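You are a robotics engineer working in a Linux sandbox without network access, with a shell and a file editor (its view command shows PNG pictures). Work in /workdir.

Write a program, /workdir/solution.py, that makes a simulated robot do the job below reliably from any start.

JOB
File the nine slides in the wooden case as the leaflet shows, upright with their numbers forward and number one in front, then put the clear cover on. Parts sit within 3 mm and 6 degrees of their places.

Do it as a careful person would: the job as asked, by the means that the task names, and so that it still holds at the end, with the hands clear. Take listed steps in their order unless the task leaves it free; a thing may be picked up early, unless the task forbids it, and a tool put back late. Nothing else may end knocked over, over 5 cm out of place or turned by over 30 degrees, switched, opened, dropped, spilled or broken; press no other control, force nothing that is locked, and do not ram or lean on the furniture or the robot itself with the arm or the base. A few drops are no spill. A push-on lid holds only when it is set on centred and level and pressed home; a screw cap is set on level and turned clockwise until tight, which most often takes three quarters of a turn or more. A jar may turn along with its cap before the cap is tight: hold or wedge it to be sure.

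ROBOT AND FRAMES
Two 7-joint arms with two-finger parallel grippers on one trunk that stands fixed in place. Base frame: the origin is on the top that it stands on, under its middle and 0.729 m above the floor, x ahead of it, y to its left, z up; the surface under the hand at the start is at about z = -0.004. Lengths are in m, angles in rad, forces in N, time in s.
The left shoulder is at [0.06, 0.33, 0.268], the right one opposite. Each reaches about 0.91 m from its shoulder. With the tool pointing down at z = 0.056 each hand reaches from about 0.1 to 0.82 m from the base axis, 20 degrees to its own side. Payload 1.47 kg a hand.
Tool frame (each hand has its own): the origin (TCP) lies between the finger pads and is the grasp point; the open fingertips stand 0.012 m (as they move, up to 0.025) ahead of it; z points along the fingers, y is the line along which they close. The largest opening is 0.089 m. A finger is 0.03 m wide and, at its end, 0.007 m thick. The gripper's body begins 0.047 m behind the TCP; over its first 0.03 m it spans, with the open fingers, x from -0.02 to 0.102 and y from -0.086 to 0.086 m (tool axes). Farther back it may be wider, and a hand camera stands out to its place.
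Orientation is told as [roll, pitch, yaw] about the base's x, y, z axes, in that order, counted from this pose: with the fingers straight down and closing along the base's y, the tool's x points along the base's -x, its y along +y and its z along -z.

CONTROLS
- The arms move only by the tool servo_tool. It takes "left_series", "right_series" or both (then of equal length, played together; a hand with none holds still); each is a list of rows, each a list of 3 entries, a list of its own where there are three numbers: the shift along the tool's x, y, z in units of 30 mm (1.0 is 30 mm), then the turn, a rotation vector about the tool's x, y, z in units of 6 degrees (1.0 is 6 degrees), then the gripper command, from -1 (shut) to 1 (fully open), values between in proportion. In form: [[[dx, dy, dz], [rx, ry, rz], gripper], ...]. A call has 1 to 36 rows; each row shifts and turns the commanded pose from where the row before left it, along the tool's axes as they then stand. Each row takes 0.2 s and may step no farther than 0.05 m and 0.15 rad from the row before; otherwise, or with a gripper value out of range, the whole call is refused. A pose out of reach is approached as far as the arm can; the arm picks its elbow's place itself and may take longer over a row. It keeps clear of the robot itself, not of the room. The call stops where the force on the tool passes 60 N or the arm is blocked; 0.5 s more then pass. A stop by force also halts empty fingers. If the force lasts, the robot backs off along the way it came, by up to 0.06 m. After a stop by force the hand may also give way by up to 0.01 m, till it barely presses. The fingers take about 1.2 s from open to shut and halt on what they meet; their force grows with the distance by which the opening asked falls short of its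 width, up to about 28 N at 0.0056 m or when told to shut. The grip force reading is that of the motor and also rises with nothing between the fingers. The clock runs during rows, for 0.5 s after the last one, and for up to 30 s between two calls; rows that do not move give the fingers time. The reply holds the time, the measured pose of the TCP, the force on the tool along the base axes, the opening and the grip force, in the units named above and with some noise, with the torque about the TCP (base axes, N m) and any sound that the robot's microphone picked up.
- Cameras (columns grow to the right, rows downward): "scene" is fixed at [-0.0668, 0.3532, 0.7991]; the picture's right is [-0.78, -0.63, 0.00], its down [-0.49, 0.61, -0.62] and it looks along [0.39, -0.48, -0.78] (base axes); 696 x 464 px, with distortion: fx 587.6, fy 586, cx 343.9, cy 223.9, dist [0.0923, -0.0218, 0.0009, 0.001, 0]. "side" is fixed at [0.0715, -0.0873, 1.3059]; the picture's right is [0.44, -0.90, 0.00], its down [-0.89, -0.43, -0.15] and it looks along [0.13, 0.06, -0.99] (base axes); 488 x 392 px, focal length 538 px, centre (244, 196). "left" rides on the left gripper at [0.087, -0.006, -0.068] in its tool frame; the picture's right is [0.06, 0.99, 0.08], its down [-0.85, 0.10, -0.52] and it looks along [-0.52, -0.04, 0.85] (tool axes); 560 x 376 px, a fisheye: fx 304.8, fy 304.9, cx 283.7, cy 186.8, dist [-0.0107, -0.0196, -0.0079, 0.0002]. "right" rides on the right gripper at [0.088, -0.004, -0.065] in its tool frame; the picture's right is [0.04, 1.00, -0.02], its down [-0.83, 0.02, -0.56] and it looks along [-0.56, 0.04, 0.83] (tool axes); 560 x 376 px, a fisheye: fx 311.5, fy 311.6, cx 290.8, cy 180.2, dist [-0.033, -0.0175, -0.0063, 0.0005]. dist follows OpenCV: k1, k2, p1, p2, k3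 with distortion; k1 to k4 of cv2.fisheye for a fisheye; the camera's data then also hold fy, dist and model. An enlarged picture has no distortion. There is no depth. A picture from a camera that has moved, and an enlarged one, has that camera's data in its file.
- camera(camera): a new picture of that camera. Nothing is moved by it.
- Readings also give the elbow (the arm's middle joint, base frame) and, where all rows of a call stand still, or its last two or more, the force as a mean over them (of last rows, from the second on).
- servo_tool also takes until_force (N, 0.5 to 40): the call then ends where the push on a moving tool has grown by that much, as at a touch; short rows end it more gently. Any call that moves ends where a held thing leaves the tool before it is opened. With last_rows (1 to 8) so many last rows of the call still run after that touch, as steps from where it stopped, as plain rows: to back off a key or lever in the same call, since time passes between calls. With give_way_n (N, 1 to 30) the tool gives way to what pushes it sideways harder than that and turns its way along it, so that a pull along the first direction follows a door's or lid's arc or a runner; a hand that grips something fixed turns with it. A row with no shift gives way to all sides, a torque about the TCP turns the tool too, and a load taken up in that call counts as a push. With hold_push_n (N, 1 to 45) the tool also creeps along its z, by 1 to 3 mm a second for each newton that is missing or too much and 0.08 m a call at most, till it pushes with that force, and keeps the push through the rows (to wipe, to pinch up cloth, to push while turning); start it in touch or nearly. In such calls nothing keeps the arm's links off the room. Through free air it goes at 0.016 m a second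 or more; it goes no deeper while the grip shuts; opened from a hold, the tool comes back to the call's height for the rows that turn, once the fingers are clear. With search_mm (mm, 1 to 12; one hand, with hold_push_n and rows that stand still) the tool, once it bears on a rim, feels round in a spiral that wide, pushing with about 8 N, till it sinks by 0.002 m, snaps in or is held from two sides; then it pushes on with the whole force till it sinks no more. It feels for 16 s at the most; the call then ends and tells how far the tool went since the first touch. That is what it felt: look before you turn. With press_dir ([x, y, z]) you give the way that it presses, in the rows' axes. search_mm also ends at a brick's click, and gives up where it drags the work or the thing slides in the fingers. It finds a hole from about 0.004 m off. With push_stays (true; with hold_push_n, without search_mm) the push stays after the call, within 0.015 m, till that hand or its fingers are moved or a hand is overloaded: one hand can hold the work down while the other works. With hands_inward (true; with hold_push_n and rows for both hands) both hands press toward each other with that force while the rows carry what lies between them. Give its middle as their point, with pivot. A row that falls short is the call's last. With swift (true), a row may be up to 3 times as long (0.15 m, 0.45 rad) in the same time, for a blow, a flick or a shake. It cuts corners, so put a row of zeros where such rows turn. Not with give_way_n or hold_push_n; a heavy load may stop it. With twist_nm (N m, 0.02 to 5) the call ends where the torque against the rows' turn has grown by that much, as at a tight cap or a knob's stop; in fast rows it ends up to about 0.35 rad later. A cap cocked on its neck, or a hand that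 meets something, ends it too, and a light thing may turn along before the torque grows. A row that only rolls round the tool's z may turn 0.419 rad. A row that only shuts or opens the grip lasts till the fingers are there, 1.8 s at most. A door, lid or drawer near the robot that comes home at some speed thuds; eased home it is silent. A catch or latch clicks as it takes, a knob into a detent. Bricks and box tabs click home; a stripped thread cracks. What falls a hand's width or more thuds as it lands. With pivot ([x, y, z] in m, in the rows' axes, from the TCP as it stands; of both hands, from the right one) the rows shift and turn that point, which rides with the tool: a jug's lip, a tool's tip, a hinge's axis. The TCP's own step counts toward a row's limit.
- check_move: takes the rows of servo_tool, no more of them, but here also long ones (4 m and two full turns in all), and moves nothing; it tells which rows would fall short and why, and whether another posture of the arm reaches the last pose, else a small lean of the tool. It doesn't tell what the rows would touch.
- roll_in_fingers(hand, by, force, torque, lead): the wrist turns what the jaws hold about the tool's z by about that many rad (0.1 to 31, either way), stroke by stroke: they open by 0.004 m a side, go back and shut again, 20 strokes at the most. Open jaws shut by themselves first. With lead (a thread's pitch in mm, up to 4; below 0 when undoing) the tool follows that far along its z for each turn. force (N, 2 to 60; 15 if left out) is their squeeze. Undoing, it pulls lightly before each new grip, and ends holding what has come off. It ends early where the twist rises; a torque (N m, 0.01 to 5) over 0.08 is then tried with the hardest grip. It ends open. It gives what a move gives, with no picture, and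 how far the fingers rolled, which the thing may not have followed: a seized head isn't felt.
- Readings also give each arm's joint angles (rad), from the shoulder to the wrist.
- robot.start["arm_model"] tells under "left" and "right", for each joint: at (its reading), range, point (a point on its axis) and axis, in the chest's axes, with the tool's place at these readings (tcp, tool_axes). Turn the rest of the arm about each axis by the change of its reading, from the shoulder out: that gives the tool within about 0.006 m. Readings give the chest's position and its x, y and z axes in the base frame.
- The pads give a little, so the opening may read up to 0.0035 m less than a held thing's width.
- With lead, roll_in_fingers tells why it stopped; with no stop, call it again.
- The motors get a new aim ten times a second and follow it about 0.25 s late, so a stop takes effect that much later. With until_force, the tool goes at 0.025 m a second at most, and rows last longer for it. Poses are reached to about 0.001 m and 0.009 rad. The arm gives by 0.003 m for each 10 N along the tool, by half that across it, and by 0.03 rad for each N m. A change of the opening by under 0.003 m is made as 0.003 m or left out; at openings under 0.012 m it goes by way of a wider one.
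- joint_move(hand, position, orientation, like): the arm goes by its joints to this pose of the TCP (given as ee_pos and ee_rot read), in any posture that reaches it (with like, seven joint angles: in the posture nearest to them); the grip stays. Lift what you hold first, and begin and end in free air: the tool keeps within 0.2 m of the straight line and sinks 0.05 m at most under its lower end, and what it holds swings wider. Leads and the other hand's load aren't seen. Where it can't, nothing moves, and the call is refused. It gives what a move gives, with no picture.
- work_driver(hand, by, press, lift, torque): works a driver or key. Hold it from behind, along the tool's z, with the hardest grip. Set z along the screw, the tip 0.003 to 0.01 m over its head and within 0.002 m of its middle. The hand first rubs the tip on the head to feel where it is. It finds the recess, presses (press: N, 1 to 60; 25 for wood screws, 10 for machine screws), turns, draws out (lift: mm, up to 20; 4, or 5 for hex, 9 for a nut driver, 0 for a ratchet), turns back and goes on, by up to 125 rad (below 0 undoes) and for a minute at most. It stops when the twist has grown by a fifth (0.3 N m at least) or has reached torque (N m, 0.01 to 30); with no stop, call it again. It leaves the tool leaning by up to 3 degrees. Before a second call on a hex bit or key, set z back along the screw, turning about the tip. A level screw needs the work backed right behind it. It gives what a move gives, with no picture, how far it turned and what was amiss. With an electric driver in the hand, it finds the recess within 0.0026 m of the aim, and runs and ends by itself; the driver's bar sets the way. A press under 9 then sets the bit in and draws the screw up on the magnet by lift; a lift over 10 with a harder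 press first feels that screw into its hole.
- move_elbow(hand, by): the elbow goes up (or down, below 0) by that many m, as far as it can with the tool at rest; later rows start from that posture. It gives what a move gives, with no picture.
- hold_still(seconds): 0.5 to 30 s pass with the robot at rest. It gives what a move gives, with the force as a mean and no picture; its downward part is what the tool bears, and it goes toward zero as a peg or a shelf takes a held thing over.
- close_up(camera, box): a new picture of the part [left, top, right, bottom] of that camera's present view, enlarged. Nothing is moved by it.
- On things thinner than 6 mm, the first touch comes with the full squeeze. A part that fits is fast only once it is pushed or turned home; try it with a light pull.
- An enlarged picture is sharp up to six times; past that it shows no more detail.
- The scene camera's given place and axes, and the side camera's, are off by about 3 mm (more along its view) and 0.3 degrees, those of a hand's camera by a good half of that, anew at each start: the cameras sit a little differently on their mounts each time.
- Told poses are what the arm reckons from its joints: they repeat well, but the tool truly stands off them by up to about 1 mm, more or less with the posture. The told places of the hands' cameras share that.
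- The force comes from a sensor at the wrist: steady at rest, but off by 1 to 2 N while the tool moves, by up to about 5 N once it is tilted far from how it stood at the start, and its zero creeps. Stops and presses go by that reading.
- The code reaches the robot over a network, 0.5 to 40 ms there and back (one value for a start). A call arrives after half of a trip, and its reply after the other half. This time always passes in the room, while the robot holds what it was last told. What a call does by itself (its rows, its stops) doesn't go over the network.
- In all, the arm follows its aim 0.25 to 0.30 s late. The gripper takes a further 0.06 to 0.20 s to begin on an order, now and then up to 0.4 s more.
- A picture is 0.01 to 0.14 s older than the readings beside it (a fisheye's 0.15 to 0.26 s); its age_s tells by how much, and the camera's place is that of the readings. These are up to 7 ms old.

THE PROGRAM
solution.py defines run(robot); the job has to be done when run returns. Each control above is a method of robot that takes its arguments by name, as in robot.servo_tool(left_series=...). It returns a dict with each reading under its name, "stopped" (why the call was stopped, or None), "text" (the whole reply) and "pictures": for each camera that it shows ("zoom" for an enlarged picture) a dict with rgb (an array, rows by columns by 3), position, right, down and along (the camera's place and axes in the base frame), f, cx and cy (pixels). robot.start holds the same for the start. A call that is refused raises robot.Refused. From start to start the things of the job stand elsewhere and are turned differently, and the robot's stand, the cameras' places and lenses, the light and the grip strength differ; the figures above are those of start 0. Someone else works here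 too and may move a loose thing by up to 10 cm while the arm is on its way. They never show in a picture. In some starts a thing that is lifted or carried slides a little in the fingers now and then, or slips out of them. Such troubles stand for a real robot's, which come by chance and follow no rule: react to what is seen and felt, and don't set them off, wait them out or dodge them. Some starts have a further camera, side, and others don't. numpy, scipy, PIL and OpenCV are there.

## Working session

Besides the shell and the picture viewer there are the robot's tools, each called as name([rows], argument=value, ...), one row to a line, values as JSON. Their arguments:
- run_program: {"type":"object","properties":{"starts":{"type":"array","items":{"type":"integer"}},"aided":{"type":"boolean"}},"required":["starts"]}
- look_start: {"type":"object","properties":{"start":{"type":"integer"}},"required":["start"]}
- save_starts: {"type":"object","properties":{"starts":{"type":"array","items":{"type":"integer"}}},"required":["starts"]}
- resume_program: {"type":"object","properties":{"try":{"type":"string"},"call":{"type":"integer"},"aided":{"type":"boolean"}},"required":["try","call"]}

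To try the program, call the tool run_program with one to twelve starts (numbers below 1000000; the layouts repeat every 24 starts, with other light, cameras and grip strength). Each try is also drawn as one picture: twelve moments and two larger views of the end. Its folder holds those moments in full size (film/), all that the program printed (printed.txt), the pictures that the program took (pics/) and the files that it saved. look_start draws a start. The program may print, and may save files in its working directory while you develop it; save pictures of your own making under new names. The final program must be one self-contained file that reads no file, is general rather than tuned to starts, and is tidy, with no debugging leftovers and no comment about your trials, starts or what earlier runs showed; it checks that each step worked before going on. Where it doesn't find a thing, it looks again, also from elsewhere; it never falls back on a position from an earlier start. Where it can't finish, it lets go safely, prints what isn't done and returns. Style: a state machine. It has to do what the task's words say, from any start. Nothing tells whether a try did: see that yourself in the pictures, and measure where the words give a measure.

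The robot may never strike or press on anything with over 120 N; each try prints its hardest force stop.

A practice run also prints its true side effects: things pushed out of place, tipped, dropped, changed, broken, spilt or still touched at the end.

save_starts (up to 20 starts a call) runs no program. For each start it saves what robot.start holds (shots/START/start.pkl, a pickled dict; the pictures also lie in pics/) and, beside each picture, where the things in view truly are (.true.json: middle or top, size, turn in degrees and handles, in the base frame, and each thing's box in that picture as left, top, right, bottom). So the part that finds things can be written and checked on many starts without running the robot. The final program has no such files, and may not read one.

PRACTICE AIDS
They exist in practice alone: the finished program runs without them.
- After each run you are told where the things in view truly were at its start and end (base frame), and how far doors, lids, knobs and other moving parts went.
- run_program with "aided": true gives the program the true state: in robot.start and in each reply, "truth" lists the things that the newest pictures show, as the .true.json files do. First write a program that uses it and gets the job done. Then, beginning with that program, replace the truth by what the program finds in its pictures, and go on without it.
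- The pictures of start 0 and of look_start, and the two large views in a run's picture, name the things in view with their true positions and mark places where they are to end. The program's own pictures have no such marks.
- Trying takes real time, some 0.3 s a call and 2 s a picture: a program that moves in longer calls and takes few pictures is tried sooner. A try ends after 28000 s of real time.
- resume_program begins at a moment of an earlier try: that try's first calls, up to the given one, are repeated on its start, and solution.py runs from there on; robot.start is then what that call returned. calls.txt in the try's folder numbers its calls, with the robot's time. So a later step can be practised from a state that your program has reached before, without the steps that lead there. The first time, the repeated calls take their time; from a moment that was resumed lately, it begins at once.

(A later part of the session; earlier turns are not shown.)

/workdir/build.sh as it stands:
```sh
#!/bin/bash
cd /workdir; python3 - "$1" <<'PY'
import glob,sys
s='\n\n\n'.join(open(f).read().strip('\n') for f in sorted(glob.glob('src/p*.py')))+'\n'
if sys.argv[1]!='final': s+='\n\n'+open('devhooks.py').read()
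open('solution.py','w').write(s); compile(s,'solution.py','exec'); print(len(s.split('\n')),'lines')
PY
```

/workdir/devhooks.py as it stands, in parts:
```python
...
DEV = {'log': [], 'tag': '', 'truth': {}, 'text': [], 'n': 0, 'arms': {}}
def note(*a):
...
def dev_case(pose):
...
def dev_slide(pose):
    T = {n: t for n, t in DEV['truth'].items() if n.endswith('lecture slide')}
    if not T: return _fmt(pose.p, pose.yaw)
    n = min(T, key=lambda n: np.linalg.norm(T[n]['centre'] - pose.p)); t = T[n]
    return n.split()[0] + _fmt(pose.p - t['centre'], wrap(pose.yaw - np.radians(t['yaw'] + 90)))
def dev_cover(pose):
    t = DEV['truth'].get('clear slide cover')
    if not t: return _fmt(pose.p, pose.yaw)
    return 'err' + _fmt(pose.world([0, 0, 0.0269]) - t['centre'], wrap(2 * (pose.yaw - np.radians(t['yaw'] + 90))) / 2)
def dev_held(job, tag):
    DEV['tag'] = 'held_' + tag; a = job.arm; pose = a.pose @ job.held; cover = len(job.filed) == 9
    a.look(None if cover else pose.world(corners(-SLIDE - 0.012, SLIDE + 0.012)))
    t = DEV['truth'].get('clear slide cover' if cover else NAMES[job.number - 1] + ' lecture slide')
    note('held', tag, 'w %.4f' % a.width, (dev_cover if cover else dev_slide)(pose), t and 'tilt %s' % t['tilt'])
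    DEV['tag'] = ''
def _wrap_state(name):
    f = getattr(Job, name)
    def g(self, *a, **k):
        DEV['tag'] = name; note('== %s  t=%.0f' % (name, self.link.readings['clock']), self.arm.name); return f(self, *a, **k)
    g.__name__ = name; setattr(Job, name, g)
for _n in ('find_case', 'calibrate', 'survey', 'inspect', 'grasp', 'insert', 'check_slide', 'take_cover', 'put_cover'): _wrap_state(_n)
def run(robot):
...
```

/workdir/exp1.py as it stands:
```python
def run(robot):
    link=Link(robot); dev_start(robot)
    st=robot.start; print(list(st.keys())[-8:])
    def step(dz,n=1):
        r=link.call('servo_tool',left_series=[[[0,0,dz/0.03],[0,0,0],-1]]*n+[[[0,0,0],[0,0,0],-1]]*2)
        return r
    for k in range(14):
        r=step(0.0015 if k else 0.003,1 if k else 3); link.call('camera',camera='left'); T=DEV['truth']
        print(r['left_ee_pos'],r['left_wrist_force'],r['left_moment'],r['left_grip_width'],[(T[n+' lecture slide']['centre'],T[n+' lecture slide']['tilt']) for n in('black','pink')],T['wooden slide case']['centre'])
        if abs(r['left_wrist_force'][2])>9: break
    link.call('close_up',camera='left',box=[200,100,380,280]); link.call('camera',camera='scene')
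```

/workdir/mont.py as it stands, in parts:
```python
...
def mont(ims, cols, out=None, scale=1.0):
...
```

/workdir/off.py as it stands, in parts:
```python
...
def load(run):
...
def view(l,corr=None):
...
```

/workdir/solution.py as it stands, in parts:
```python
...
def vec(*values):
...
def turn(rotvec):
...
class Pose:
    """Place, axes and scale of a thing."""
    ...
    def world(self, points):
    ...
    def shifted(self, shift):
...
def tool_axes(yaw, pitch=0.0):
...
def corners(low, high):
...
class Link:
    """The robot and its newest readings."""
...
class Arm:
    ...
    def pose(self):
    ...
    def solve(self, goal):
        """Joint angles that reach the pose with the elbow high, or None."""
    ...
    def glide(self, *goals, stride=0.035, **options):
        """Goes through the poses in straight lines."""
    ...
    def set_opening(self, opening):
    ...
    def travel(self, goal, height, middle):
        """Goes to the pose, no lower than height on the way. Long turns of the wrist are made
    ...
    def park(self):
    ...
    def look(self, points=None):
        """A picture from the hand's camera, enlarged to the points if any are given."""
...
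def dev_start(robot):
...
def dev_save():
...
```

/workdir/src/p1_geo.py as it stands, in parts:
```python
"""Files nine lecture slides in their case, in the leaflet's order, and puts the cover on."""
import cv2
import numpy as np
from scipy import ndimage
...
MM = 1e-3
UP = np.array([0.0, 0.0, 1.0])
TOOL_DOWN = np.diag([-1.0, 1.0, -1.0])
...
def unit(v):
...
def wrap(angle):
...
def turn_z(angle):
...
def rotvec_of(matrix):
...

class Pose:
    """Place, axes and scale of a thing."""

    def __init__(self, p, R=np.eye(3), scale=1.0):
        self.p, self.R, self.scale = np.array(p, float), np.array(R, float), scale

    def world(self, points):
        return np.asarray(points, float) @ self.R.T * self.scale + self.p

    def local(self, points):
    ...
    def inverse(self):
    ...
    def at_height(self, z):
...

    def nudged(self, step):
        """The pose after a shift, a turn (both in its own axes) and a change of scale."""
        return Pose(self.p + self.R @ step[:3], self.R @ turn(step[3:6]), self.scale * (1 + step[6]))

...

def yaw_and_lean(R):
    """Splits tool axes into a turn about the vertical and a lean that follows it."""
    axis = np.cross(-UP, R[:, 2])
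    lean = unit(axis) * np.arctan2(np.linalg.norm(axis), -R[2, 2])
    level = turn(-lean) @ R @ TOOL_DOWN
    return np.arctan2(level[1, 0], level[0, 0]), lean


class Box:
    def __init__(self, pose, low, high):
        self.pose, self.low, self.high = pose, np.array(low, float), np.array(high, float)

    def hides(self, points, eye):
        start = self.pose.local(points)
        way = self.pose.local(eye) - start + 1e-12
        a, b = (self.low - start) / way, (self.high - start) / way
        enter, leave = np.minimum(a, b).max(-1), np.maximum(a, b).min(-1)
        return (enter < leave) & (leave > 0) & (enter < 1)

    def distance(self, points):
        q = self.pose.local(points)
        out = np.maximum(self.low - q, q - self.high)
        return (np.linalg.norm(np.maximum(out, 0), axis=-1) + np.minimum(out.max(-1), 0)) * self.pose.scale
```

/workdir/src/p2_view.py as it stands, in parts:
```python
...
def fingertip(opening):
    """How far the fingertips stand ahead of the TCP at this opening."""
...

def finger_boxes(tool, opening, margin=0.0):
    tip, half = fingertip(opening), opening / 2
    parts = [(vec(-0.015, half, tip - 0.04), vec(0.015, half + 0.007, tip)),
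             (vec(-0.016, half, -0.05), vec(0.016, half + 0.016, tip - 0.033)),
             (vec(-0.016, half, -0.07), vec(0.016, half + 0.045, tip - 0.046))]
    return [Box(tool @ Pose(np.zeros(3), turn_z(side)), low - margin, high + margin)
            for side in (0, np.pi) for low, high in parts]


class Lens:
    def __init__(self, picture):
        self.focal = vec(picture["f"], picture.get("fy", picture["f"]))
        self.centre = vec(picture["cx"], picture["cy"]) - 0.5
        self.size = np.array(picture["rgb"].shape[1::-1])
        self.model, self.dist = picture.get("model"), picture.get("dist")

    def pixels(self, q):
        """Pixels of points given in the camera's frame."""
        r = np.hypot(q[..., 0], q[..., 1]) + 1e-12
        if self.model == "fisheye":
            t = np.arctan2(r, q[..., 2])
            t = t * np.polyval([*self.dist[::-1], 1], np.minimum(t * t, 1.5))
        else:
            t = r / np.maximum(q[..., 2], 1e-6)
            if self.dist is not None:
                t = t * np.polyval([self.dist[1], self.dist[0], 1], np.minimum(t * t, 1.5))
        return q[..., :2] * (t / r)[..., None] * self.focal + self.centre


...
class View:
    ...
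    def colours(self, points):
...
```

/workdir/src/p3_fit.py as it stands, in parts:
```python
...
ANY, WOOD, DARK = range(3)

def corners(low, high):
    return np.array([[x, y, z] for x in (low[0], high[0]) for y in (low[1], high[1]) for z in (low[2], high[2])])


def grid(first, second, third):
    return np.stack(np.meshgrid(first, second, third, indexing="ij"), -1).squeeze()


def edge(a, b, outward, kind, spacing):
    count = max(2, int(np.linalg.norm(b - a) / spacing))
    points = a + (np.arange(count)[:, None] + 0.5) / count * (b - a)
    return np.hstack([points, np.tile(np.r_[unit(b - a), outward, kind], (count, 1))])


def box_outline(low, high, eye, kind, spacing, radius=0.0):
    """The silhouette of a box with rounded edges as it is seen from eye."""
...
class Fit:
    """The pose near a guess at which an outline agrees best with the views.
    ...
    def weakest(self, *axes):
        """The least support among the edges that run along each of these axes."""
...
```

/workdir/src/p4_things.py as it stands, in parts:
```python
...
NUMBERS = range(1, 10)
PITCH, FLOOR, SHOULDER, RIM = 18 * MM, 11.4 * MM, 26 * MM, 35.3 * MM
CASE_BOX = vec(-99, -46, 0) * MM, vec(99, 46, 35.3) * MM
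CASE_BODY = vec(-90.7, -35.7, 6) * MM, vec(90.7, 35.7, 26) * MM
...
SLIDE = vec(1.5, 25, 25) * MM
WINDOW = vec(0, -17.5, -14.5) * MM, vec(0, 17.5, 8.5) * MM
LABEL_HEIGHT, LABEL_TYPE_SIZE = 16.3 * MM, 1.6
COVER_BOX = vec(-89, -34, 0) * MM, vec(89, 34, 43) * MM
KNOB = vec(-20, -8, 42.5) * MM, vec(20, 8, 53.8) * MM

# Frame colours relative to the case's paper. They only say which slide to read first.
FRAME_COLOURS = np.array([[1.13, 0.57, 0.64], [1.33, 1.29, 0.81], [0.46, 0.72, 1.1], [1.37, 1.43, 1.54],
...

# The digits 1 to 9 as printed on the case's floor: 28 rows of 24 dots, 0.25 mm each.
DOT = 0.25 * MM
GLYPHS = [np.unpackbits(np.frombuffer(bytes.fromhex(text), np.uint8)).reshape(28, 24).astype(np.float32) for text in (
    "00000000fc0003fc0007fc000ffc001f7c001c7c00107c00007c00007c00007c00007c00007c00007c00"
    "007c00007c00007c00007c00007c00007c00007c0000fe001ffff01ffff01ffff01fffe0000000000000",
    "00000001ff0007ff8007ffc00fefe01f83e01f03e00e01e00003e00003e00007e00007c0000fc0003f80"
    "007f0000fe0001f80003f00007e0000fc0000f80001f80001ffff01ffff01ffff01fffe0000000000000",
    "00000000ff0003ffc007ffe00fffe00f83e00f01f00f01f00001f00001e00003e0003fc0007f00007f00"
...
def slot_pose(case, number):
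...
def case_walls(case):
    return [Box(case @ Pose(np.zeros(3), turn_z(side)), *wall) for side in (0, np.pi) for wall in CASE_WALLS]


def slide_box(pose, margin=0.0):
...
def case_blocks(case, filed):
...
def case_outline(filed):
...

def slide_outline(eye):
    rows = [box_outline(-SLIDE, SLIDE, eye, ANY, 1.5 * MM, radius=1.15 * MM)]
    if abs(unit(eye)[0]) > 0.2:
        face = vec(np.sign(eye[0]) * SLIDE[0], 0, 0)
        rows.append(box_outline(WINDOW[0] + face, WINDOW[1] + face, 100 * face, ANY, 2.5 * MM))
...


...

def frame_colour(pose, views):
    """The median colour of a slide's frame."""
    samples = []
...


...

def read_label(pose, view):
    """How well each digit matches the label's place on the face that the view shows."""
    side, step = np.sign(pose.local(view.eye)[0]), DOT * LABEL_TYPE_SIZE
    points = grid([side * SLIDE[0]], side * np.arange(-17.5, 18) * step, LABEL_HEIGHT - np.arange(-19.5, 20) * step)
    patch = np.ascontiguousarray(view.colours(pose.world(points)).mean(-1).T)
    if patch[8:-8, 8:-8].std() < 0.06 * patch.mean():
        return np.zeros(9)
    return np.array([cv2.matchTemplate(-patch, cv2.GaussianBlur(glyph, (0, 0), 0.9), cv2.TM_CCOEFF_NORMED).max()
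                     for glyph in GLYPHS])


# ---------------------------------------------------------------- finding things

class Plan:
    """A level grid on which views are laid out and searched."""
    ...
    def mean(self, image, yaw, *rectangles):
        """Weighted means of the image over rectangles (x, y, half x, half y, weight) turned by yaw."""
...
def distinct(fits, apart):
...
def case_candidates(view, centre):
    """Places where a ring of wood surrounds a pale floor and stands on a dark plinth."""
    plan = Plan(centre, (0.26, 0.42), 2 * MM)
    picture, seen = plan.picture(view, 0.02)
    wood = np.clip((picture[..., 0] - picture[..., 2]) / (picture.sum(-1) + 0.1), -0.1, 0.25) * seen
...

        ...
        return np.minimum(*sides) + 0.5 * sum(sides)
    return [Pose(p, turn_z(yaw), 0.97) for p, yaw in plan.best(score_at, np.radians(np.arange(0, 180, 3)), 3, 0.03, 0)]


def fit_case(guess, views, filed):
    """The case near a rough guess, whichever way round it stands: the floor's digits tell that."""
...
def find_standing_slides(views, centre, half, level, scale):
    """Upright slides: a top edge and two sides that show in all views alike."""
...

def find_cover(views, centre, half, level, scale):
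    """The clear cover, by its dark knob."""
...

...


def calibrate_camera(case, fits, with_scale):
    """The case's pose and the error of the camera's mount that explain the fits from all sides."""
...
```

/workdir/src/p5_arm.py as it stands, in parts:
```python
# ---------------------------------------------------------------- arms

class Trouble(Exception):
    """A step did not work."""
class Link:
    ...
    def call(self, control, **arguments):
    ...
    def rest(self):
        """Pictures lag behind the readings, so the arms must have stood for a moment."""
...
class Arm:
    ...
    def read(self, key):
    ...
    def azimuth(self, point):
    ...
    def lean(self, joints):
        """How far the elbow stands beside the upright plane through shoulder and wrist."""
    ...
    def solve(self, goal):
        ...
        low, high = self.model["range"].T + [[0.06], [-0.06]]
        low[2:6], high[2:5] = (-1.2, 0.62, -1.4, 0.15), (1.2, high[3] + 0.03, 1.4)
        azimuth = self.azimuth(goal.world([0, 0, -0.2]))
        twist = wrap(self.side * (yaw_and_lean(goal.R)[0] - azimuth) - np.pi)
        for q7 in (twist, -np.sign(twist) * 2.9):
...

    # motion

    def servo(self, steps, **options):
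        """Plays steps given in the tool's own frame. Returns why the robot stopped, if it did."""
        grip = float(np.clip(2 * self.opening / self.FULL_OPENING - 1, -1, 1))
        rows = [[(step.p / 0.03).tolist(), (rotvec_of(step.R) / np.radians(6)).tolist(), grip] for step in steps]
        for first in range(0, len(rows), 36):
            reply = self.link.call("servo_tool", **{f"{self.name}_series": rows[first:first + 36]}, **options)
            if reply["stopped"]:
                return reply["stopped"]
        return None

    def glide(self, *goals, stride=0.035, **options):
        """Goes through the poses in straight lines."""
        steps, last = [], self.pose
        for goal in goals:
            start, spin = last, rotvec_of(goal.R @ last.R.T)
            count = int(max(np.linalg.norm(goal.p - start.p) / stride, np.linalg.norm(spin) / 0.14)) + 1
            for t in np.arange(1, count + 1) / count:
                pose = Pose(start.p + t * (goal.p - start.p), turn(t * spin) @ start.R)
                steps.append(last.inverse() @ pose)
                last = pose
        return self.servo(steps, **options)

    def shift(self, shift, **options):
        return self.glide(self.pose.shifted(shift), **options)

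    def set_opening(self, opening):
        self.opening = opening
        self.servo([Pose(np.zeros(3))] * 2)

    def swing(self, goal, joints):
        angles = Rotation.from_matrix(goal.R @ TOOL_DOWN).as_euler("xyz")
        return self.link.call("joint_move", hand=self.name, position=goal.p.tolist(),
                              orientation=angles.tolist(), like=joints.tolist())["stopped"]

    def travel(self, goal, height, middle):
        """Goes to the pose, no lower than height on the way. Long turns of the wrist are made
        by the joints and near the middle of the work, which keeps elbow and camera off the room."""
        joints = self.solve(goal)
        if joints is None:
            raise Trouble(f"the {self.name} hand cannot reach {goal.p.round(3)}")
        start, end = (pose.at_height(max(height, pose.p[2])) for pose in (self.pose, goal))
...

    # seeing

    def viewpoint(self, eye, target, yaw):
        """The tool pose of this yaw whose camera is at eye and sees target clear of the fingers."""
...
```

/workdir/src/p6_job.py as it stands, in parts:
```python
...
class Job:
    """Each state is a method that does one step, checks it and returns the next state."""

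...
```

resume_program(try="008_start1", call=193, aided=true)

```text
start 1: the program ran to its end; ended at 256 s after 30 calls; force stops 0; side effects: wj slide black is still touched; picture: runs/010_start1/film.png
truly, at the start (base frame, m): wooden slide case middle [0.296, -0.029, 0.02], turned -88.0 degrees; red lecture slide middle [0.282, 0.057, 0.026], turned -86.0 degrees; yellow lecture slide middle [0.304, 0.149, 0.026], turned -100.0 degrees; blue lecture slide middle [0.315, -0.247, 0.026], turned 87.0 degrees; white lecture slide middle [0.338, 0.165, 0.026], turned 93.0 degrees; green lecture slide middle [0.373, 0.076, 0.026], turned 98.0 degrees; orange lecture slide middle [0.239, 0.13, 0.026], turned -80.0 degrees; black lecture slide middle [0.238, 0.068, 0.026], turned 91.0 degrees; pink lecture slide middle [0.261, -0.239, 0.026], turned -86.0 degrees; teal lecture slide middle [0.37, -0.244, 0.026], turned 92.0 degrees; clear slide cover middle [0.306, -0.137, 0.028], turned 89.0 degrees; lecture slide leaflet middle [0.533, -0.083, 0.129], turned -95.0 degrees; disc player play key middle [0.601, 0.209, 0.037], slid to -0.0 (shut 0.0, open 0.002); pocket diary middle [0.456, 0.29, 0.004], turned -162.0 degrees; black folder middle [0.573, -0.46, 0.22], turned -90.0 degrees; stack of papers middle [0.577, -0.463, 0.233], turned -90.0 degrees
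truly, at the end (base frame, m): wooden slide case middle [0.296, -0.029, 0.02], turned -88.0 degrees; red lecture slide middle [0.282, 0.057, 0.026], turned -86.0 degrees; yellow lecture slide middle [0.304, 0.149, 0.026], turned -100.0 degrees; blue lecture slide middle [0.3, -0.247, 0.014], turned 94.0 degrees; white lecture slide middle [0.338, 0.165, 0.026], turned 93.0 degrees; green lecture slide middle [0.373, 0.076, 0.026], turned 98.0 degrees; orange lecture slide middle [0.239, 0.13, 0.026], turned -80.0 degrees; black lecture slide middle [0.331, -0.027, 0.037], turned -88.0 degrees; pink lecture slide middle [0.348, -0.027, 0.037], turned -88.0 degrees; teal lecture slide middle [0.366, -0.026, 0.037], turned -88.0 degrees; clear slide cover middle [0.306, -0.137, 0.028], turned 89.0 degrees; slide sorting board middle [0.296, -0.053, 0.005], turned -88.0 degrees; lecture slide leaflet middle [0.533, -0.083, 0.129], turned -95.0 degrees; blue folder middle [0.577, -0.465, 0.248], turned -89.0 degrees; stack of papers middle [0.577, -0.463, 0.233], turned -90.0 degrees; black folder middle [0.573, -0.46, 0.22], turned -90.0 degrees
truly, parts that move: disc player play key slides from 0 (shut) to 2 (open) mm: -0 at the start, -0 to -0 on the way, -0 at the end; radio aerial turns from 0 (shut) to 115 (open) degrees: -0 at the start, -0 to -0 on the way, -0 at the end; radio tuning dial turns from 0 (shut) to 280 (open) degrees: 35 at the start, 35 to 35 on the way, 35 at the end
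['right_joint angles', 'right_elbow', "left joints allow a turn about the tool's z of", 'chest position', 'chest axes', 'truth', 'pictures', 'arm_model']
[0.3309, -0.0282, 0.0874] [-1.0, -0.2, 0.0] [0.01, -0.15, -0.01] 0.0032 [([0.331, -0.028, 0.056], 0), ([0.347, -0.027, 0.037], 2)] [0.296, -0.029, 0.02]
[0.331, -0.0284, 0.0866] [-1.0, -0.3, 0.1] [0.01, -0.1, -0.02] 0.0032 [([0.331, -0.028, 0.055], 0), ([0.347, -0.027, 0.037], 2)] [0.296, -0.029, 0.02]
[0.3308, -0.0282, 0.0844] [-0.8, 0.0, 0.0] [-0.03, -0.1, -0.01] 0.0032 [([0.331, -0.028, 0.053], 0), ([0.347, -0.027, 0.037], 2)] [0.296, -0.029, 0.02]
[0.3311, -0.0284, 0.0833] [-0.3, 0.0, 0.0] [-0.02, -0.04, -0.01] 0.0032 [([0.331, -0.028, 0.052], 0), ([0.347, -0.027, 0.037], 2)] [0.296, -0.029, 0.02]
[0.3308, -0.0284, 0.0821] [-0.4, -0.1, 0.0] [0.0, -0.06, -0.01] 0.0032 [([0.331, -0.028, 0.051], 0), ([0.347, -0.027, 0.037], 2)] [0.296, -0.029, 0.02]
[0.3311, -0.0282, 0.0802] [-0.6, -0.1, 0.1] [-0.01, -0.03, -0.01] 0.0032 [([0.331, -0.027, 0.049], 0), ([0.348, -0.027, 0.037], 0)] [0.296, -0.029, 0.02]
[0.3311, -0.0279, 0.0783] [-0.6, -0.3, 0.2] [0.03, -0.06, -0.02] 0.0032 [([0.331, -0.027, 0.047], 0), ([0.348, -0.027, 0.037], 0)] [0.296, -0.029, 0.02]
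[0.331, -0.0281, 0.077] [-0.5, -0.9, 0.1] [0.1, -0.07, -0.01] 0.0032 [([0.331, -0.027, 0.046], 0), ([0.348, -0.027, 0.037], 0)] [0.296, -0.029, 0.02]
[0.3312, -0.0281, 0.076] [-0.7, -0.6, -0.3] [0.06, -0.1, 0.0] 0.0032 [([0.331, -0.027, 0.045], 0), ([0.348, -0.027, 0.037], 0)] [0.296, -0.029, 0.02]
[0.3311, -0.028, 0.0743] [-0.5, -0.6, -0.4] [0.06, -0.08, 0.0] 0.0032 [([0.331, -0.027, 0.043], 0), ([0.348, -0.027, 0.037], 0)] [0.296, -0.029, 0.02]
[0.3311, -0.028, 0.0729] [-0.8, -0.4, -0.3] [0.03, -0.13, 0.0] 0.0032 [([0.331, -0.027, 0.041], 0), ([0.348, -0.027, 0.037], 0)] [0.296, -0.029, 0.02]
[0.3312, -0.0281, 0.0717] [-0.6, -0.2, 0.1] [0.02, -0.09, 0.0] 0.0032 [([0.331, -0.027, 0.04], 0), ([0.348, -0.027, 0.037], 0)] [0.296, -0.029, 0.02]
[0.3309, -0.0281, 0.0696] [-0.6, -0.4, 0.0] [0.04, -0.11, 0.0] 0.0032 [([0.331, -0.027, 0.038], 0), ([0.348, -0.027, 0.037], 0)] [0.296, -0.029, 0.02]
[0.331, -0.0283, 0.0683] [-0.3, -0.3, 0.2] [0.04, -0.05, -0.01] 0.0032 [([0.331, -0.027, 0.037], 0), ([0.348, -0.027, 0.037], 0)] [0.296, -0.029, 0.02]
```

```bash
cd /workdir && sed -i "s/for n in('black','pink')/for n in('pink','teal')/; s/,T\['wooden slide case'\]\['centre'\]//" exp1.py && ./build.sh && cat exp1.py >> solution.py; sed -n 143,150p runs/009_start3/calls.txt | tr '\n' ';'
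```

```text
1179 lines
143 183.3 s servo_tool;144 184.4 s hold_still;145 184.4 s close_up;146 185.3 s servo_tool;147 187.6 s servo_tool;148 188.8 s servo_tool;149 190.1 s servo_tool;150 191.1 s servo_tool;
```

resume_program(try="009_start3", call=146, aided=true)

```text
start 3: the program ran to its end; ended at 198 s after 24 calls; force stops 0; side effects: wj slide pink is still touched; wj slide teal is still touched; picture: runs/011_start3/film.png
truly, at the start (base frame, m): wooden slide case middle [0.303, 0.049, 0.015], turned -88.0 degrees; red lecture slide middle [0.216, 0.212, 0.022], turned 96.0 degrees; yellow lecture slide middle [0.331, 0.223, 0.022], turned 81.0 degrees; blue lecture slide middle [0.385, -0.164, 0.022], turned -84.0 degrees; white lecture slide middle [0.331, -0.168, 0.022], turned 102.0 degrees; green lecture slide middle [0.337, 0.152, 0.022], turned 107.0 degrees; orange lecture slide middle [0.253, -0.177, 0.022], turned -84.0 degrees; black lecture slide middle [0.236, 0.141, 0.022], turned -71.0 degrees; pink lecture slide middle [0.289, 0.139, 0.022], turned 96.0 degrees; teal lecture slide middle [0.299, 0.205, 0.022], turned -80.0 degrees; clear slide cover middle [0.313, -0.099, 0.024], turned 93.0 degrees; lecture slide leaflet middle [0.561, -0.009, 0.125], turned -84.0 degrees; disc player play key middle [0.583, 0.292, 0.033], slid to -0.0 (shut 0.0, open 0.002); slide sorting board middle [0.301, 0.017, 0.001], turned -84.0 degrees; blue folder middle [0.628, -0.381, 0.253], turned -84.0 degrees; stack of papers middle [0.628, -0.378, 0.238], turned -84.0 degrees
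truly, at the end (base frame, m): wooden slide case middle [0.303, 0.049, 0.015], turned -88.0 degrees; red lecture slide middle [0.216, 0.212, 0.022], turned 96.0 degrees; yellow lecture slide middle [0.331, 0.223, 0.022], turned 81.0 degrees; blue lecture slide middle [0.385, -0.164, 0.022], turned -84.0 degrees; white lecture slide middle [0.331, -0.168, 0.022], turned 102.0 degrees; green lecture slide middle [0.337, 0.152, 0.022], turned 107.0 degrees; orange lecture slide middle [0.253, -0.177, 0.022], turned -84.0 degrees; black lecture slide middle [0.236, 0.141, 0.022], turned -71.0 degrees; pink lecture slide middle [0.355, 0.05, 0.039], turned -88.0 degrees; teal lecture slide middle [0.37, 0.05, 0.032], turned -88.0 degrees; clear slide cover middle [0.313, -0.099, 0.024], turned 93.0 degrees; slide sorting board middle [0.301, 0.017, 0.001], turned -84.0 degrees; lecture slide leaflet middle [0.561, -0.009, 0.125], turned -84.0 degrees; blue folder middle [0.628, -0.381, 0.253], turned -84.0 degrees; stack of papers middle [0.628, -0.378, 0.238], turned -84.0 degrees; black folder middle [0.629, -0.376, 0.224], turned -85.0 degrees
truly, parts that move: disc player play key slides from 0 (shut) to 2 (open) mm: -0 at the start, -0 to -0 on the way, -0 at the end; radio aerial turns from 0 (shut) to 115 (open) degrees: -0 at the start, -0 to -0 on the way, -0 at the end
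['right_joint angles', 'right_elbow', "left joints allow a turn about the tool's z of", 'chest position', 'chest axes', 'truth', 'pictures', 'arm_model']
[0.355, 0.0507, 0.0834] [0.0, -0.3, 0.3] [0.05, 0.0, 0.01] 0.0027 [([0.354, 0.05, 0.05], 0), ([0.37, 0.05, 0.032], 2)]
[0.3552, 0.0506, 0.0819] [-0.1, -0.3, 0.2] [0.06, -0.01, 0.01] 0.0027 [([0.354, 0.05, 0.049], 0), ([0.37, 0.05, 0.032], 2)]
[0.3551, 0.0507, 0.0806] [-0.2, -0.3, 0.2] [0.05, -0.02, 0.01] 0.0027 [([0.354, 0.05, 0.047], 0), ([0.37, 0.05, 0.032], 2)]
[0.3551, 0.0506, 0.0792] [-0.1, -0.3, 0.2] [0.05, -0.01, 0.01] 0.0027 [([0.354, 0.05, 0.046], 0), ([0.37, 0.05, 0.032], 2)]
[0.3549, 0.0505, 0.0773] [-0.1, -0.3, 0.1] [0.05, -0.02, 0.01] 0.0027 [([0.354, 0.05, 0.044], 0), ([0.37, 0.05, 0.032], 2)]
[0.3549, 0.0508, 0.076] [-0.3, -0.2, 0.1] [0.03, -0.04, 0.01] 0.0027 [([0.354, 0.05, 0.043], 0), ([0.37, 0.05, 0.032], 2)]
[0.355, 0.0506, 0.0747] [-0.1, -0.1, 0.1] [0.01, -0.01, 0.01] 0.0027 [([0.354, 0.05, 0.041], 0), ([0.37, 0.05, 0.032], 2)]
[0.355, 0.0507, 0.0732] [0.0, -0.1, 0.2] [0.03, 0.0, 0.01] 0.0027 [([0.354, 0.05, 0.04], 0), ([0.37, 0.05, 0.032], 2)]
[0.3551, 0.0505, 0.0724] [-1.0, 0.7, 3.1] [0.08, -0.02, -0.01] 0.0027 [([0.354, 0.05, 0.039], 0), ([0.37, 0.05, 0.032], 2)]
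[0.3552, 0.0504, 0.0724] [-1.5, 1.5, 5.0] [0.09, 0.0, -0.02] 0.0032 [([0.354, 0.05, 0.039], 0), ([0.37, 0.05, 0.032], 2)]
[0.3554, 0.0503, 0.0724] [-3.2, 3.0, 9.7] [0.15, 0.0, -0.04] 0.0032 [([0.355, 0.05, 0.039], 0), ([0.37, 0.05, 0.032], 2)]
```

```bash
cd /workdir && cat > exp2.py <<'EOF'
def run(robot):
    dev_start(robot); link=Link(robot); L,R=Arm(link,'left'),Arm(link,'right')
    L.park(); R.park()
    g=Pose([0.30,-0.10,0.20],turn([0.9,0,0])@tool_axes(-np.pi/2)); q=R.solve(g); print(q); R.glide(g.shifted([0,-0.05,0.1]),g); print(R.joints)
    for yaw,op in ((np.pi/2,0.003),(np.pi/2,0.05),(np.pi,0.003)):
        L.opening=op; L.travel(Pose([0.30,0.24,0.17],tool_axes(yaw)),0.17,vec(0.3,0.24,0)); L.set_opening(op)
        R.look(L.pose.world(corners([-.03,-.03,-.03],[.03,.03,.03]))); R.look(L.pose.world(corners([-.08,-.08,-.26],[.11,.08,.03])))
    dev_save()
EOF
./build.sh; cat exp2.py >> solution.py
```

```text
1179 lines
```

resume_program(try="009_start2", call=3)

```text
start 2: the program ran to its end; ended at 26 s after 24 calls; force stops 0; side effects: none; picture: runs/012_start2/film.png
truly, at the start (base frame, m): wooden slide case middle [0.283, -0.081, 0.019], turned -97.0 degrees; red lecture slide middle [0.235, 0.018, 0.026], turned -100.0 degrees; yellow lecture slide middle [0.289, 0.009, 0.026], turned 83.0 degrees; blue lecture slide middle [0.231, 0.099, 0.026], turned 83.0 degrees; white lecture slide middle [0.343, 0.003, 0.026], turned 90.0 degrees; green lecture slide middle [0.204, -0.308, 0.026], turned -90.0 degrees; orange lecture slide middle [0.352, 0.09, 0.026], turned 81.0 degrees; black lecture slide middle [0.252, -0.312, 0.026], turned 83.0 degrees; pink lecture slide middle [0.334, -0.319, 0.026], turned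 -85.0 degrees; teal lecture slide middle [0.315, 0.085, 0.026], turned -91.0 degrees; clear slide cover middle [0.264, -0.212, 0.028], turned -96.0 degrees; lecture slide leaflet middle [0.522, -0.17, 0.128], turned -93.0 degrees; blue folder middle [0.517, -0.542, 0.247], turned -95.0 degrees; stack of papers middle [0.517, -0.539, 0.234], turned -96.0 degrees; black folder middle [0.519, -0.537, 0.22], turned -96.0 degrees; stack of papers middle [0.517, -0.539, 0.207], turned -98.0 degrees
truly, at the end (base frame, m): wooden slide case middle [0.283, -0.081, 0.019], turned -97.0 degrees; red lecture slide middle [0.235, 0.018, 0.026], turned -100.0 degrees; yellow lecture slide middle [0.289, 0.009, 0.026], turned 83.0 degrees; blue lecture slide middle [0.231, 0.099, 0.026], turned 83.0 degrees; white lecture slide middle [0.343, 0.003, 0.026], turned 90.0 degrees; green lecture slide middle [0.204, -0.308, 0.026], turned -90.0 degrees; orange lecture slide middle [0.352, 0.09, 0.026], turned 81.0 degrees; black lecture slide middle [0.252, -0.312, 0.026], turned 83.0 degrees; pink lecture slide middle [0.334, -0.319, 0.026], turned -85.0 degrees; teal lecture slide middle [0.315, 0.085, 0.026], turned -91.0 degrees; clear slide cover middle [0.264, -0.212, 0.028], turned -96.0 degrees; slide sorting board middle [0.275, -0.117, 0.004], turned -97.0 degrees; pocket diary middle [0.435, 0.279, 0.003], turned -82.0 degrees; lecture slide leaflet middle [0.522, -0.17, 0.128], turned -93.0 degrees; disc player play key middle [0.609, 0.126, 0.035], slid to -0.0 (shut 0.0, open 0.002); folded glasses middle [0.671, 0.24, 0.056], turned -67.0 degrees
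truly, parts that move: radio aerial tip slides from 0 (shut) to 170 (open) mm: 0 at the start, 0 to 0 on the way, 0 at the end; radio aerial turns from 0 (shut) to 115 (open) degrees: -0 at the start, -0 to -0 on the way, -0 at the end; radio tuning dial turns from 0 (shut) to 280 (open) degrees: 35 at the start, 35 to 35 on the way, 35 at the end; disc player play key slides from 0 (shut) to 2 (open) mm: -0 at the start, -0 to -0 on the way, -0 at the end
[ 0.31 -0.65  0.    2.9   1.16  0.95 -2.  ]
[ 0.35 -0.64 -0.04  2.9   1.14  0.94 -2.  ]
```

```bash
cd /workdir && cat > q.py <<'EOF'
exec(open('off.py').read())
L=load('012_start2')[2:]; ims=[]
for k,l in enumerate(L):
    v=view(l); r=l['read']; tool=Pose(r['left_ee_pos'],Rotation.from_euler('xyz',r['left_ee_rot']).as_matrix()@TOOL_DOWN)
    ax=1 if k<4 else 0
    if k%2==0: a=np.arange(-50,50,0.2); z=np.arange(-60,40,0.2); st=10
    else: a=np.arange(-150,150,0.6); z=np.arange(-260,40,0.6); st=20
    P=np.zeros((len(z),len(a),3)); P[...,ax]=a[None]*MM; P[...,2]=z[:,None]*MM
    im=(np.clip(v.colours(tool.world(P)),0,1)**0.55*255).astype(np.uint8)[...,::-1].copy()
    for t in range(-300,200,st):
        for u in range(-300,200,st):
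            p=(int((t-a[0])/(a[1]-a[0])),int((u-z[0])/(z[1]-z[0]))); cv2.circle(im,p,2 if t==0 or u==0 else 1,(0,0,255) if t==0 or u==0 else (0,255,0),-1)
    ims.append(im)
mont([ims[i] for i in (0,2,4,1,3,5)],3,'v/a.png')
EOF
python3 q.py
```

```text
(no output)
```

View /workdir/v/a.png

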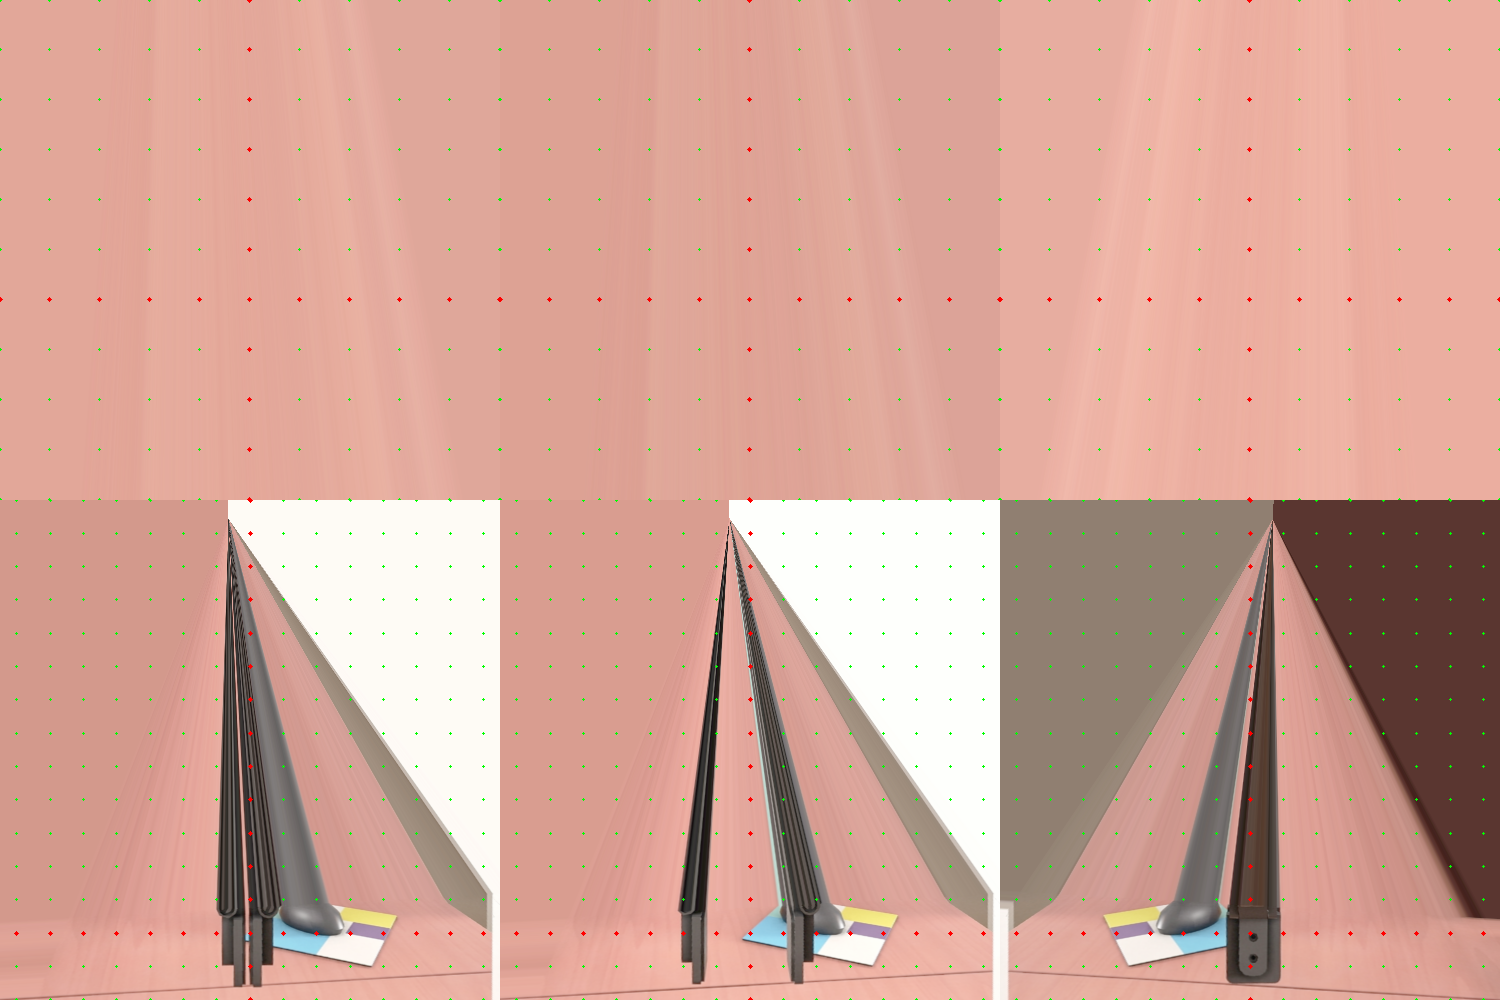

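```bash
cd /workdir && python3 - <<'EOF'
def sub(path,a,b,new):
    p=open(path).read(); i=p.index(a); j=p.index(b,i) if b else len(p); open(path,'w').write(p[:i]+new+p[j:])
def rep(path,a,new):
    p=open(path).read(); assert a in p,a; open(path,'w').write(p.replace(a,new))
rep('src/p1_geo.py','''    def nudged(self''','''    def turned(self, rotvec):
        return Pose(self.p, self.R @ turn(rotvec), self.scale)

    def rigid(self):
        return Pose(self.p, self.R)

    def nudged(self''')
sub('src/p3_fit.py','def corners','def edge(','')
rep('src/p1_geo.py','class Pose:','''def grid(first, second, third):
    return np.stack(np.meshgrid(first, second, third, indexing="ij"), -1).squeeze()


def corners(low, high, margin=0.0):
    return grid(*zip(np.subtract(low, margin), np.add(high, margin))).reshape(-1, 3)


class Pose:''')
rep('src/p1_geo.py','''    def distance(self, points):''','''    def points(self, spacing):
        lines = [np.linspace(a, b, 2 + int((b - a) / spacing)) for a, b in zip(self.low, self.high)]
        return self.pose.world(grid(*lines).reshape(-1, 3))

    def distance(self, points):''')
sub('src/p1_geo.py','def yaw_and_lean','class Box','''def lean_of(tool):
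    return np.arccos(np.clip(-tool.R[2, 2], -1, 1))


def yaw_of(tool):
    """The tool's turn about the vertical once its lean is taken out."""
    level = turn(-unit(np.cross(-UP, tool.R[:, 2])) * lean_of(tool)) @ tool.R @ TOOL_DOWN
    return np.arctan2(level[1, 0], level[0, 0])


''')
sub('src/p2_view.py','def finger_boxes','class Lens','''def finger_boxes(tool, opening, margin=0.0):
    """Pad, bracket and links of both fingers."""
    tip, half = fingertip(opening), opening / 2
    parts = [(vec(-0.015, half, tip - 0.04), vec(0.015, half + 0.007, tip)),
             (vec(-0.01, half, tip - 0.04), vec(0.01, half + 0.014, tip - 0.0065)),
             (vec(-0.016, half, -0.05), vec(0.016, half + 0.018, tip - 0.035)),
             (vec(-0.016, half, -0.07), vec(0.016, half + 0.045, tip - 0.046))]
    return [Box(tool.turned(UP * side), low - margin, high + margin) for low, high in parts for side in (0, np.pi)]


def hand_boxes(tool, opening):
    """Fingers, body and camera."""
    return finger_boxes(tool, opening) + [Box(tool, [-0.04, -0.055, -0.2], [0.04, 0.055, -0.055]),
                                          Box(tool, [0, -0.035, -0.12], [0.105, 0.035, -0.045])]


''')
sub('src/p4_things.py','# Frame colours','# The digits','')
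sub('src/p4_things.py','def frame_colour','def read_label','')
sub('src/p4_things.py','def read_label','# ------','''def read_label(pose, view):
    """The number on the face that the view shows, or None."""
    side, step = np.sign(pose.local(view.eye)[0]), DOT * LABEL_TYPE_SIZE
    points = grid([side * SLIDE[0]], side * np.arange(-17.5, 18) * step, LABEL_HEIGHT - np.arange(-19.5, 20) * step)
    patch = np.ascontiguousarray(view.colours(pose.world(points)).mean(-1).T)
    if abs(unit(pose.local(view.eye))[0]) < 0.15 or patch[8:-8, 8:-8].std() < 0.06 * patch.mean():
        return None
    scores = [cv2.matchTemplate(-patch, cv2.GaussianBlur(glyph, (0, 0), 0.9), cv2.TM_CCOEFF_NORMED).max()
              for glyph in GLYPHS]
    note('label', int(np.argmax(scores)) + 1, np.sort(scores)[:-3:-1])
    return int(np.argmax(scores)) + 1 if max(scores) > 0.8 else None


''')
rep('src/p4_things.py','Box(case @ Pose(np.zeros(3), turn_z(side)), *wall)','Box(case.turned(UP * side), *wall)')
rep('src/p4_things.py','def find_cover(','''def plain_quadrangles(plan, view, z):
    """The corners, on the plan, of four-cornered patches of one colour and of about a slide's size."""
    picture, seen = plan.picture(view, z)
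    change = np.linalg.norm(np.concatenate(np.gradient(picture, axis=(0, 1)), -1), axis=-1) / (0.5 + picture.mean(-1))
    found = []
    for limit in (0.012, 0.02, 0.035, 0.06, 0.1):
        plain = cv2.morphologyEx(((change < limit) * seen).astype(np.uint8), cv2.MORPH_OPEN, np.ones((2, 2)))
        for contour in cv2.findContours(plain, cv2.RETR_LIST, cv2.CHAIN_APPROX_SIMPLE)[0]:
            hull = cv2.convexHull(contour).astype(np.float32)
            area = cv2.contourArea(hull)
            if len(hull) < 4 or not 3e-4 < area * plan.step ** 2 < 4e-3:
                continue
            quadrangle = cv2.approxPolyN(hull, 4, ensure_convex=True).reshape(-1, 2)
            if len(quadrangle) == 4 and area > 0.88 * cv2.contourArea(quadrangle):
                points = np.c_[quadrangle[:, ::-1] * plan.step + [plan.xs[0], plan.ys[0]], np.full(4, z)]
                if all(np.linalg.norm(points[:, None] - other, axis=-1).min(1).max() > 4 * MM for other in found):
                    found.append(points)
    return found


def rough_support(pose, views, shifts):
    """How clearly a slide's rim shows in all views, for each shift of the pose."""
    run = np.linspace(-0.8, 0.8, 6) * SLIDE[1]
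    rim = np.vstack([grid([0], run, [-SLIDE[2], SLIDE[2]]), grid([0], [-SLIDE[1], SLIDE[1]], run).swapaxes(0, 1)]).reshape(-1, 3)
    total = 0
    for view in views:
        inner, outer = (view.colours(pose.world(rim * size) + shifts[:, None]) for size in (0.86, 1.16))
        contrast = np.linalg.norm(inner - outer, axis=-1)
        uneven = np.linalg.norm(inner - np.median(inner, axis=1, keepdims=True), axis=-1)
        total = total + (contrast / (contrast + 2 * uneven + 0.08)).mean(1)
    return total / len(views)


def fit_any_way_up(guess, views, spread, blocks=()):
    """A slide near the guess. Its window lies off the middle and tells which edge is the top."""
    fits = [Fit(guess.turned([quarter * np.pi / 2, 0, 0]), slide_outline, views, spread, blocks) for quarter in range(4)]
    return max(fits, key=lambda fit: fit.support)


def find_fallen_slides(views, centre, half, level, scale, blocks):
    """Slides that lie or lean in any way, by their plain square frames."""
    plan, guesses = Plan(centre, (half, half), 0.6 * MM), []
    square = np.array([[-1.0, 1, 0], [1, 1, 0], [1, -1, 0], [-1, -1, 0]]) * SLIDE[1] * scale
    for view in views:
        for points in plain_quadrangles(plan, view, level):
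            rays = (points - view.eye) @ TOOL_DOWN
            _, spins, places, _ = cv2.solvePnPGeneric(square, rays[:, :2] / rays[:, 2:], np.eye(3), None, flags=cv2.SOLVEPNP_IPPE)
            for spin, place in zip(spins, places):
                pose = Pose(view.eye + TOOL_DOWN @ place.ravel(), TOOL_DOWN @ turn(spin), scale).turned([0, np.pi / 2, 0])
                if abs(pose.p[2] - level - 0.02) < 0.08:
                    ray = pose.p - view.eye
                    shifts = (level + np.arange(-0.006, 0.075, 0.0015) - pose.p[2])[:, None] * ray / ray[2]
                    support = rough_support(pose, views, shifts)
                    guesses.append((support.max(), pose.shifted(shifts[support.argmax()])))
    guesses.sort(key=lambda guess: -guess[0])
    fits = [Fit(pose, slide_rim, views, [0.004, 0.004, 0.004, 0.08, 0.2, 0.2, 0], blocks) for _, pose in guesses[:40]]
    fits = distinct([fit for fit in fits if len(fit.traces) > 1 and fit.support > 0.4], 12 * MM)
    return [fit_any_way_up(fit.pose, views, [0.002, 0.002, 0.002, 0.04, 0.08, 0.08, 0], blocks) for fit in fits]


def find_cover(''')
rep('src/p4_things.py','''def slide_outline(eye):
    rows = [box_outline(-SLIDE, SLIDE, eye, ANY, 1.5 * MM, radius=1.15 * MM)]
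''','''def slide_rim(eye):
    return box_outline(-SLIDE, SLIDE, eye, ANY, 1.5 * MM, radius=1.15 * MM)


def slide_outline(eye):
    rows = [slide_rim(eye)]
''')
rep('src/p5_arm.py','yaw_and_lean(goal.R)[0]','yaw_of(goal)')
rep('src/p5_arm.py','(-1.2, 0.62, -1.4, 0.15), (1.2, high[3] + 0.03, 1.4)','(-1.2, 0.62, -1.5, 0.15), (1.2, high[3] + 0.03, 1.5)')
sub('src/p5_arm.py','    def servo(','    # seeing','''    def servo(self, steps, **options):
        """Plays steps given in the tool's own frame. Returns whether a touch that was asked for ended them."""
        grip = float(np.clip(2 * self.opening / self.FULL_OPENING - 1, -1, 1))
        rows = [[(step.p / 0.03).tolist(), (rotvec_of(step.R) / np.radians(6)).tolist(), grip] for step in steps]
        for first in range(0, len(rows), 36):
            reply = self.link.call("servo_tool", **{f"{self.name}_series": rows[first:first + 36]}, **options)
            if reply["stopped"] and "until_force" not in options:
                raise Trouble(reply["stopped"])
            if reply["stopped"]:
                return True
        return False

    def glide(self, *goals, stride=0.035, **options):
        """Goes through the poses in straight lines."""
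        steps, last = [], self.pose
        for goal in goals:
            start, spin = last, rotvec_of(goal.R @ last.R.T)
            count = int(max(np.linalg.norm(goal.p - start.p) / stride, np.linalg.norm(spin) / 0.14)) + 1
            for t in np.arange(1, count + 1) / count:
                pose = Pose(start.p + t * (goal.p - start.p), turn(t * spin) @ start.R)
                steps.append(last.inverse() @ pose)
                last = pose
        return self.servo(steps, **options)

    def move_to(self, point, stride=0.012):
        """Goes to the point without turning, which is more exact than a move that also turns."""
        self.glide(Pose(point, self.pose.R), stride=stride)

    def feel_to(self, point, force=5, stride=0.004):
        """Goes toward the point until it touches. Returns how far short of the point it ends."""
        for _ in range(2):
            if not self.glide(Pose(point, self.pose.R), stride=stride, until_force=force):
                return 0.0
            stride = 0.002
        return np.linalg.norm(point - self.pose.p)

    def back_off(self, distance):
        self.move_to(self.pose.world([0, 0, -distance]))

    def set_opening(self, opening):
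        self.opening = opening
        self.servo([Pose(np.zeros(3))] * 2)

    def swing(self, goal, joints):
        angles = Rotation.from_matrix(goal.R @ TOOL_DOWN).as_euler("xyz")
        reply = self.link.call("joint_move", hand=self.name, position=goal.p.tolist(),
                               orientation=angles.tolist(), like=joints.tolist())
        if reply["stopped"]:
            raise Trouble(reply["stopped"])

    def upright(self, point, twist):
        """The pose at the point with the fingers down and the last joint at about this angle."""
        return Pose(point, tool_axes(self.azimuth(point) + self.side * (np.clip(twist, -2.7, 2.7) + np.pi)))

    def travel(self, goal, height, middle):
        """Goes to the pose, no lower than height on the way. Long turns of the wrist are made
        by the joints and near the middle of the work, which keeps elbow and camera off the room."""
        joints = self.solve(goal)
        if joints is None:
            raise Trouble(f"the {self.name} hand cannot reach {goal.p.round(3)}")
        start, end = (pose.at_height(max(height, pose.p[2])) for pose in (self.pose, goal))
        if abs(joints[6] - self.joints[6]) > 1.7 or abs(self.lean(self.joints)) > 0.1:
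            places = sorted(np.linspace(start.p, end.p, 9), key=lambda p: np.linalg.norm((p - middle)[:2]))
            for x, y, z in places:
                point = vec(min(x, middle[0] + 0.03), y, max(z, middle[2] + 0.14))
                after = self.upright(point, joints[6])
                posture = self.solve(after)
                if posture is not None:
                    self.glide(start, self.upright(point, self.joints[6]))
                    self.swing(after, posture)
                    start = after
                    break
        self.glide(start, end, goal)

    def park(self):
        if not self.parked:
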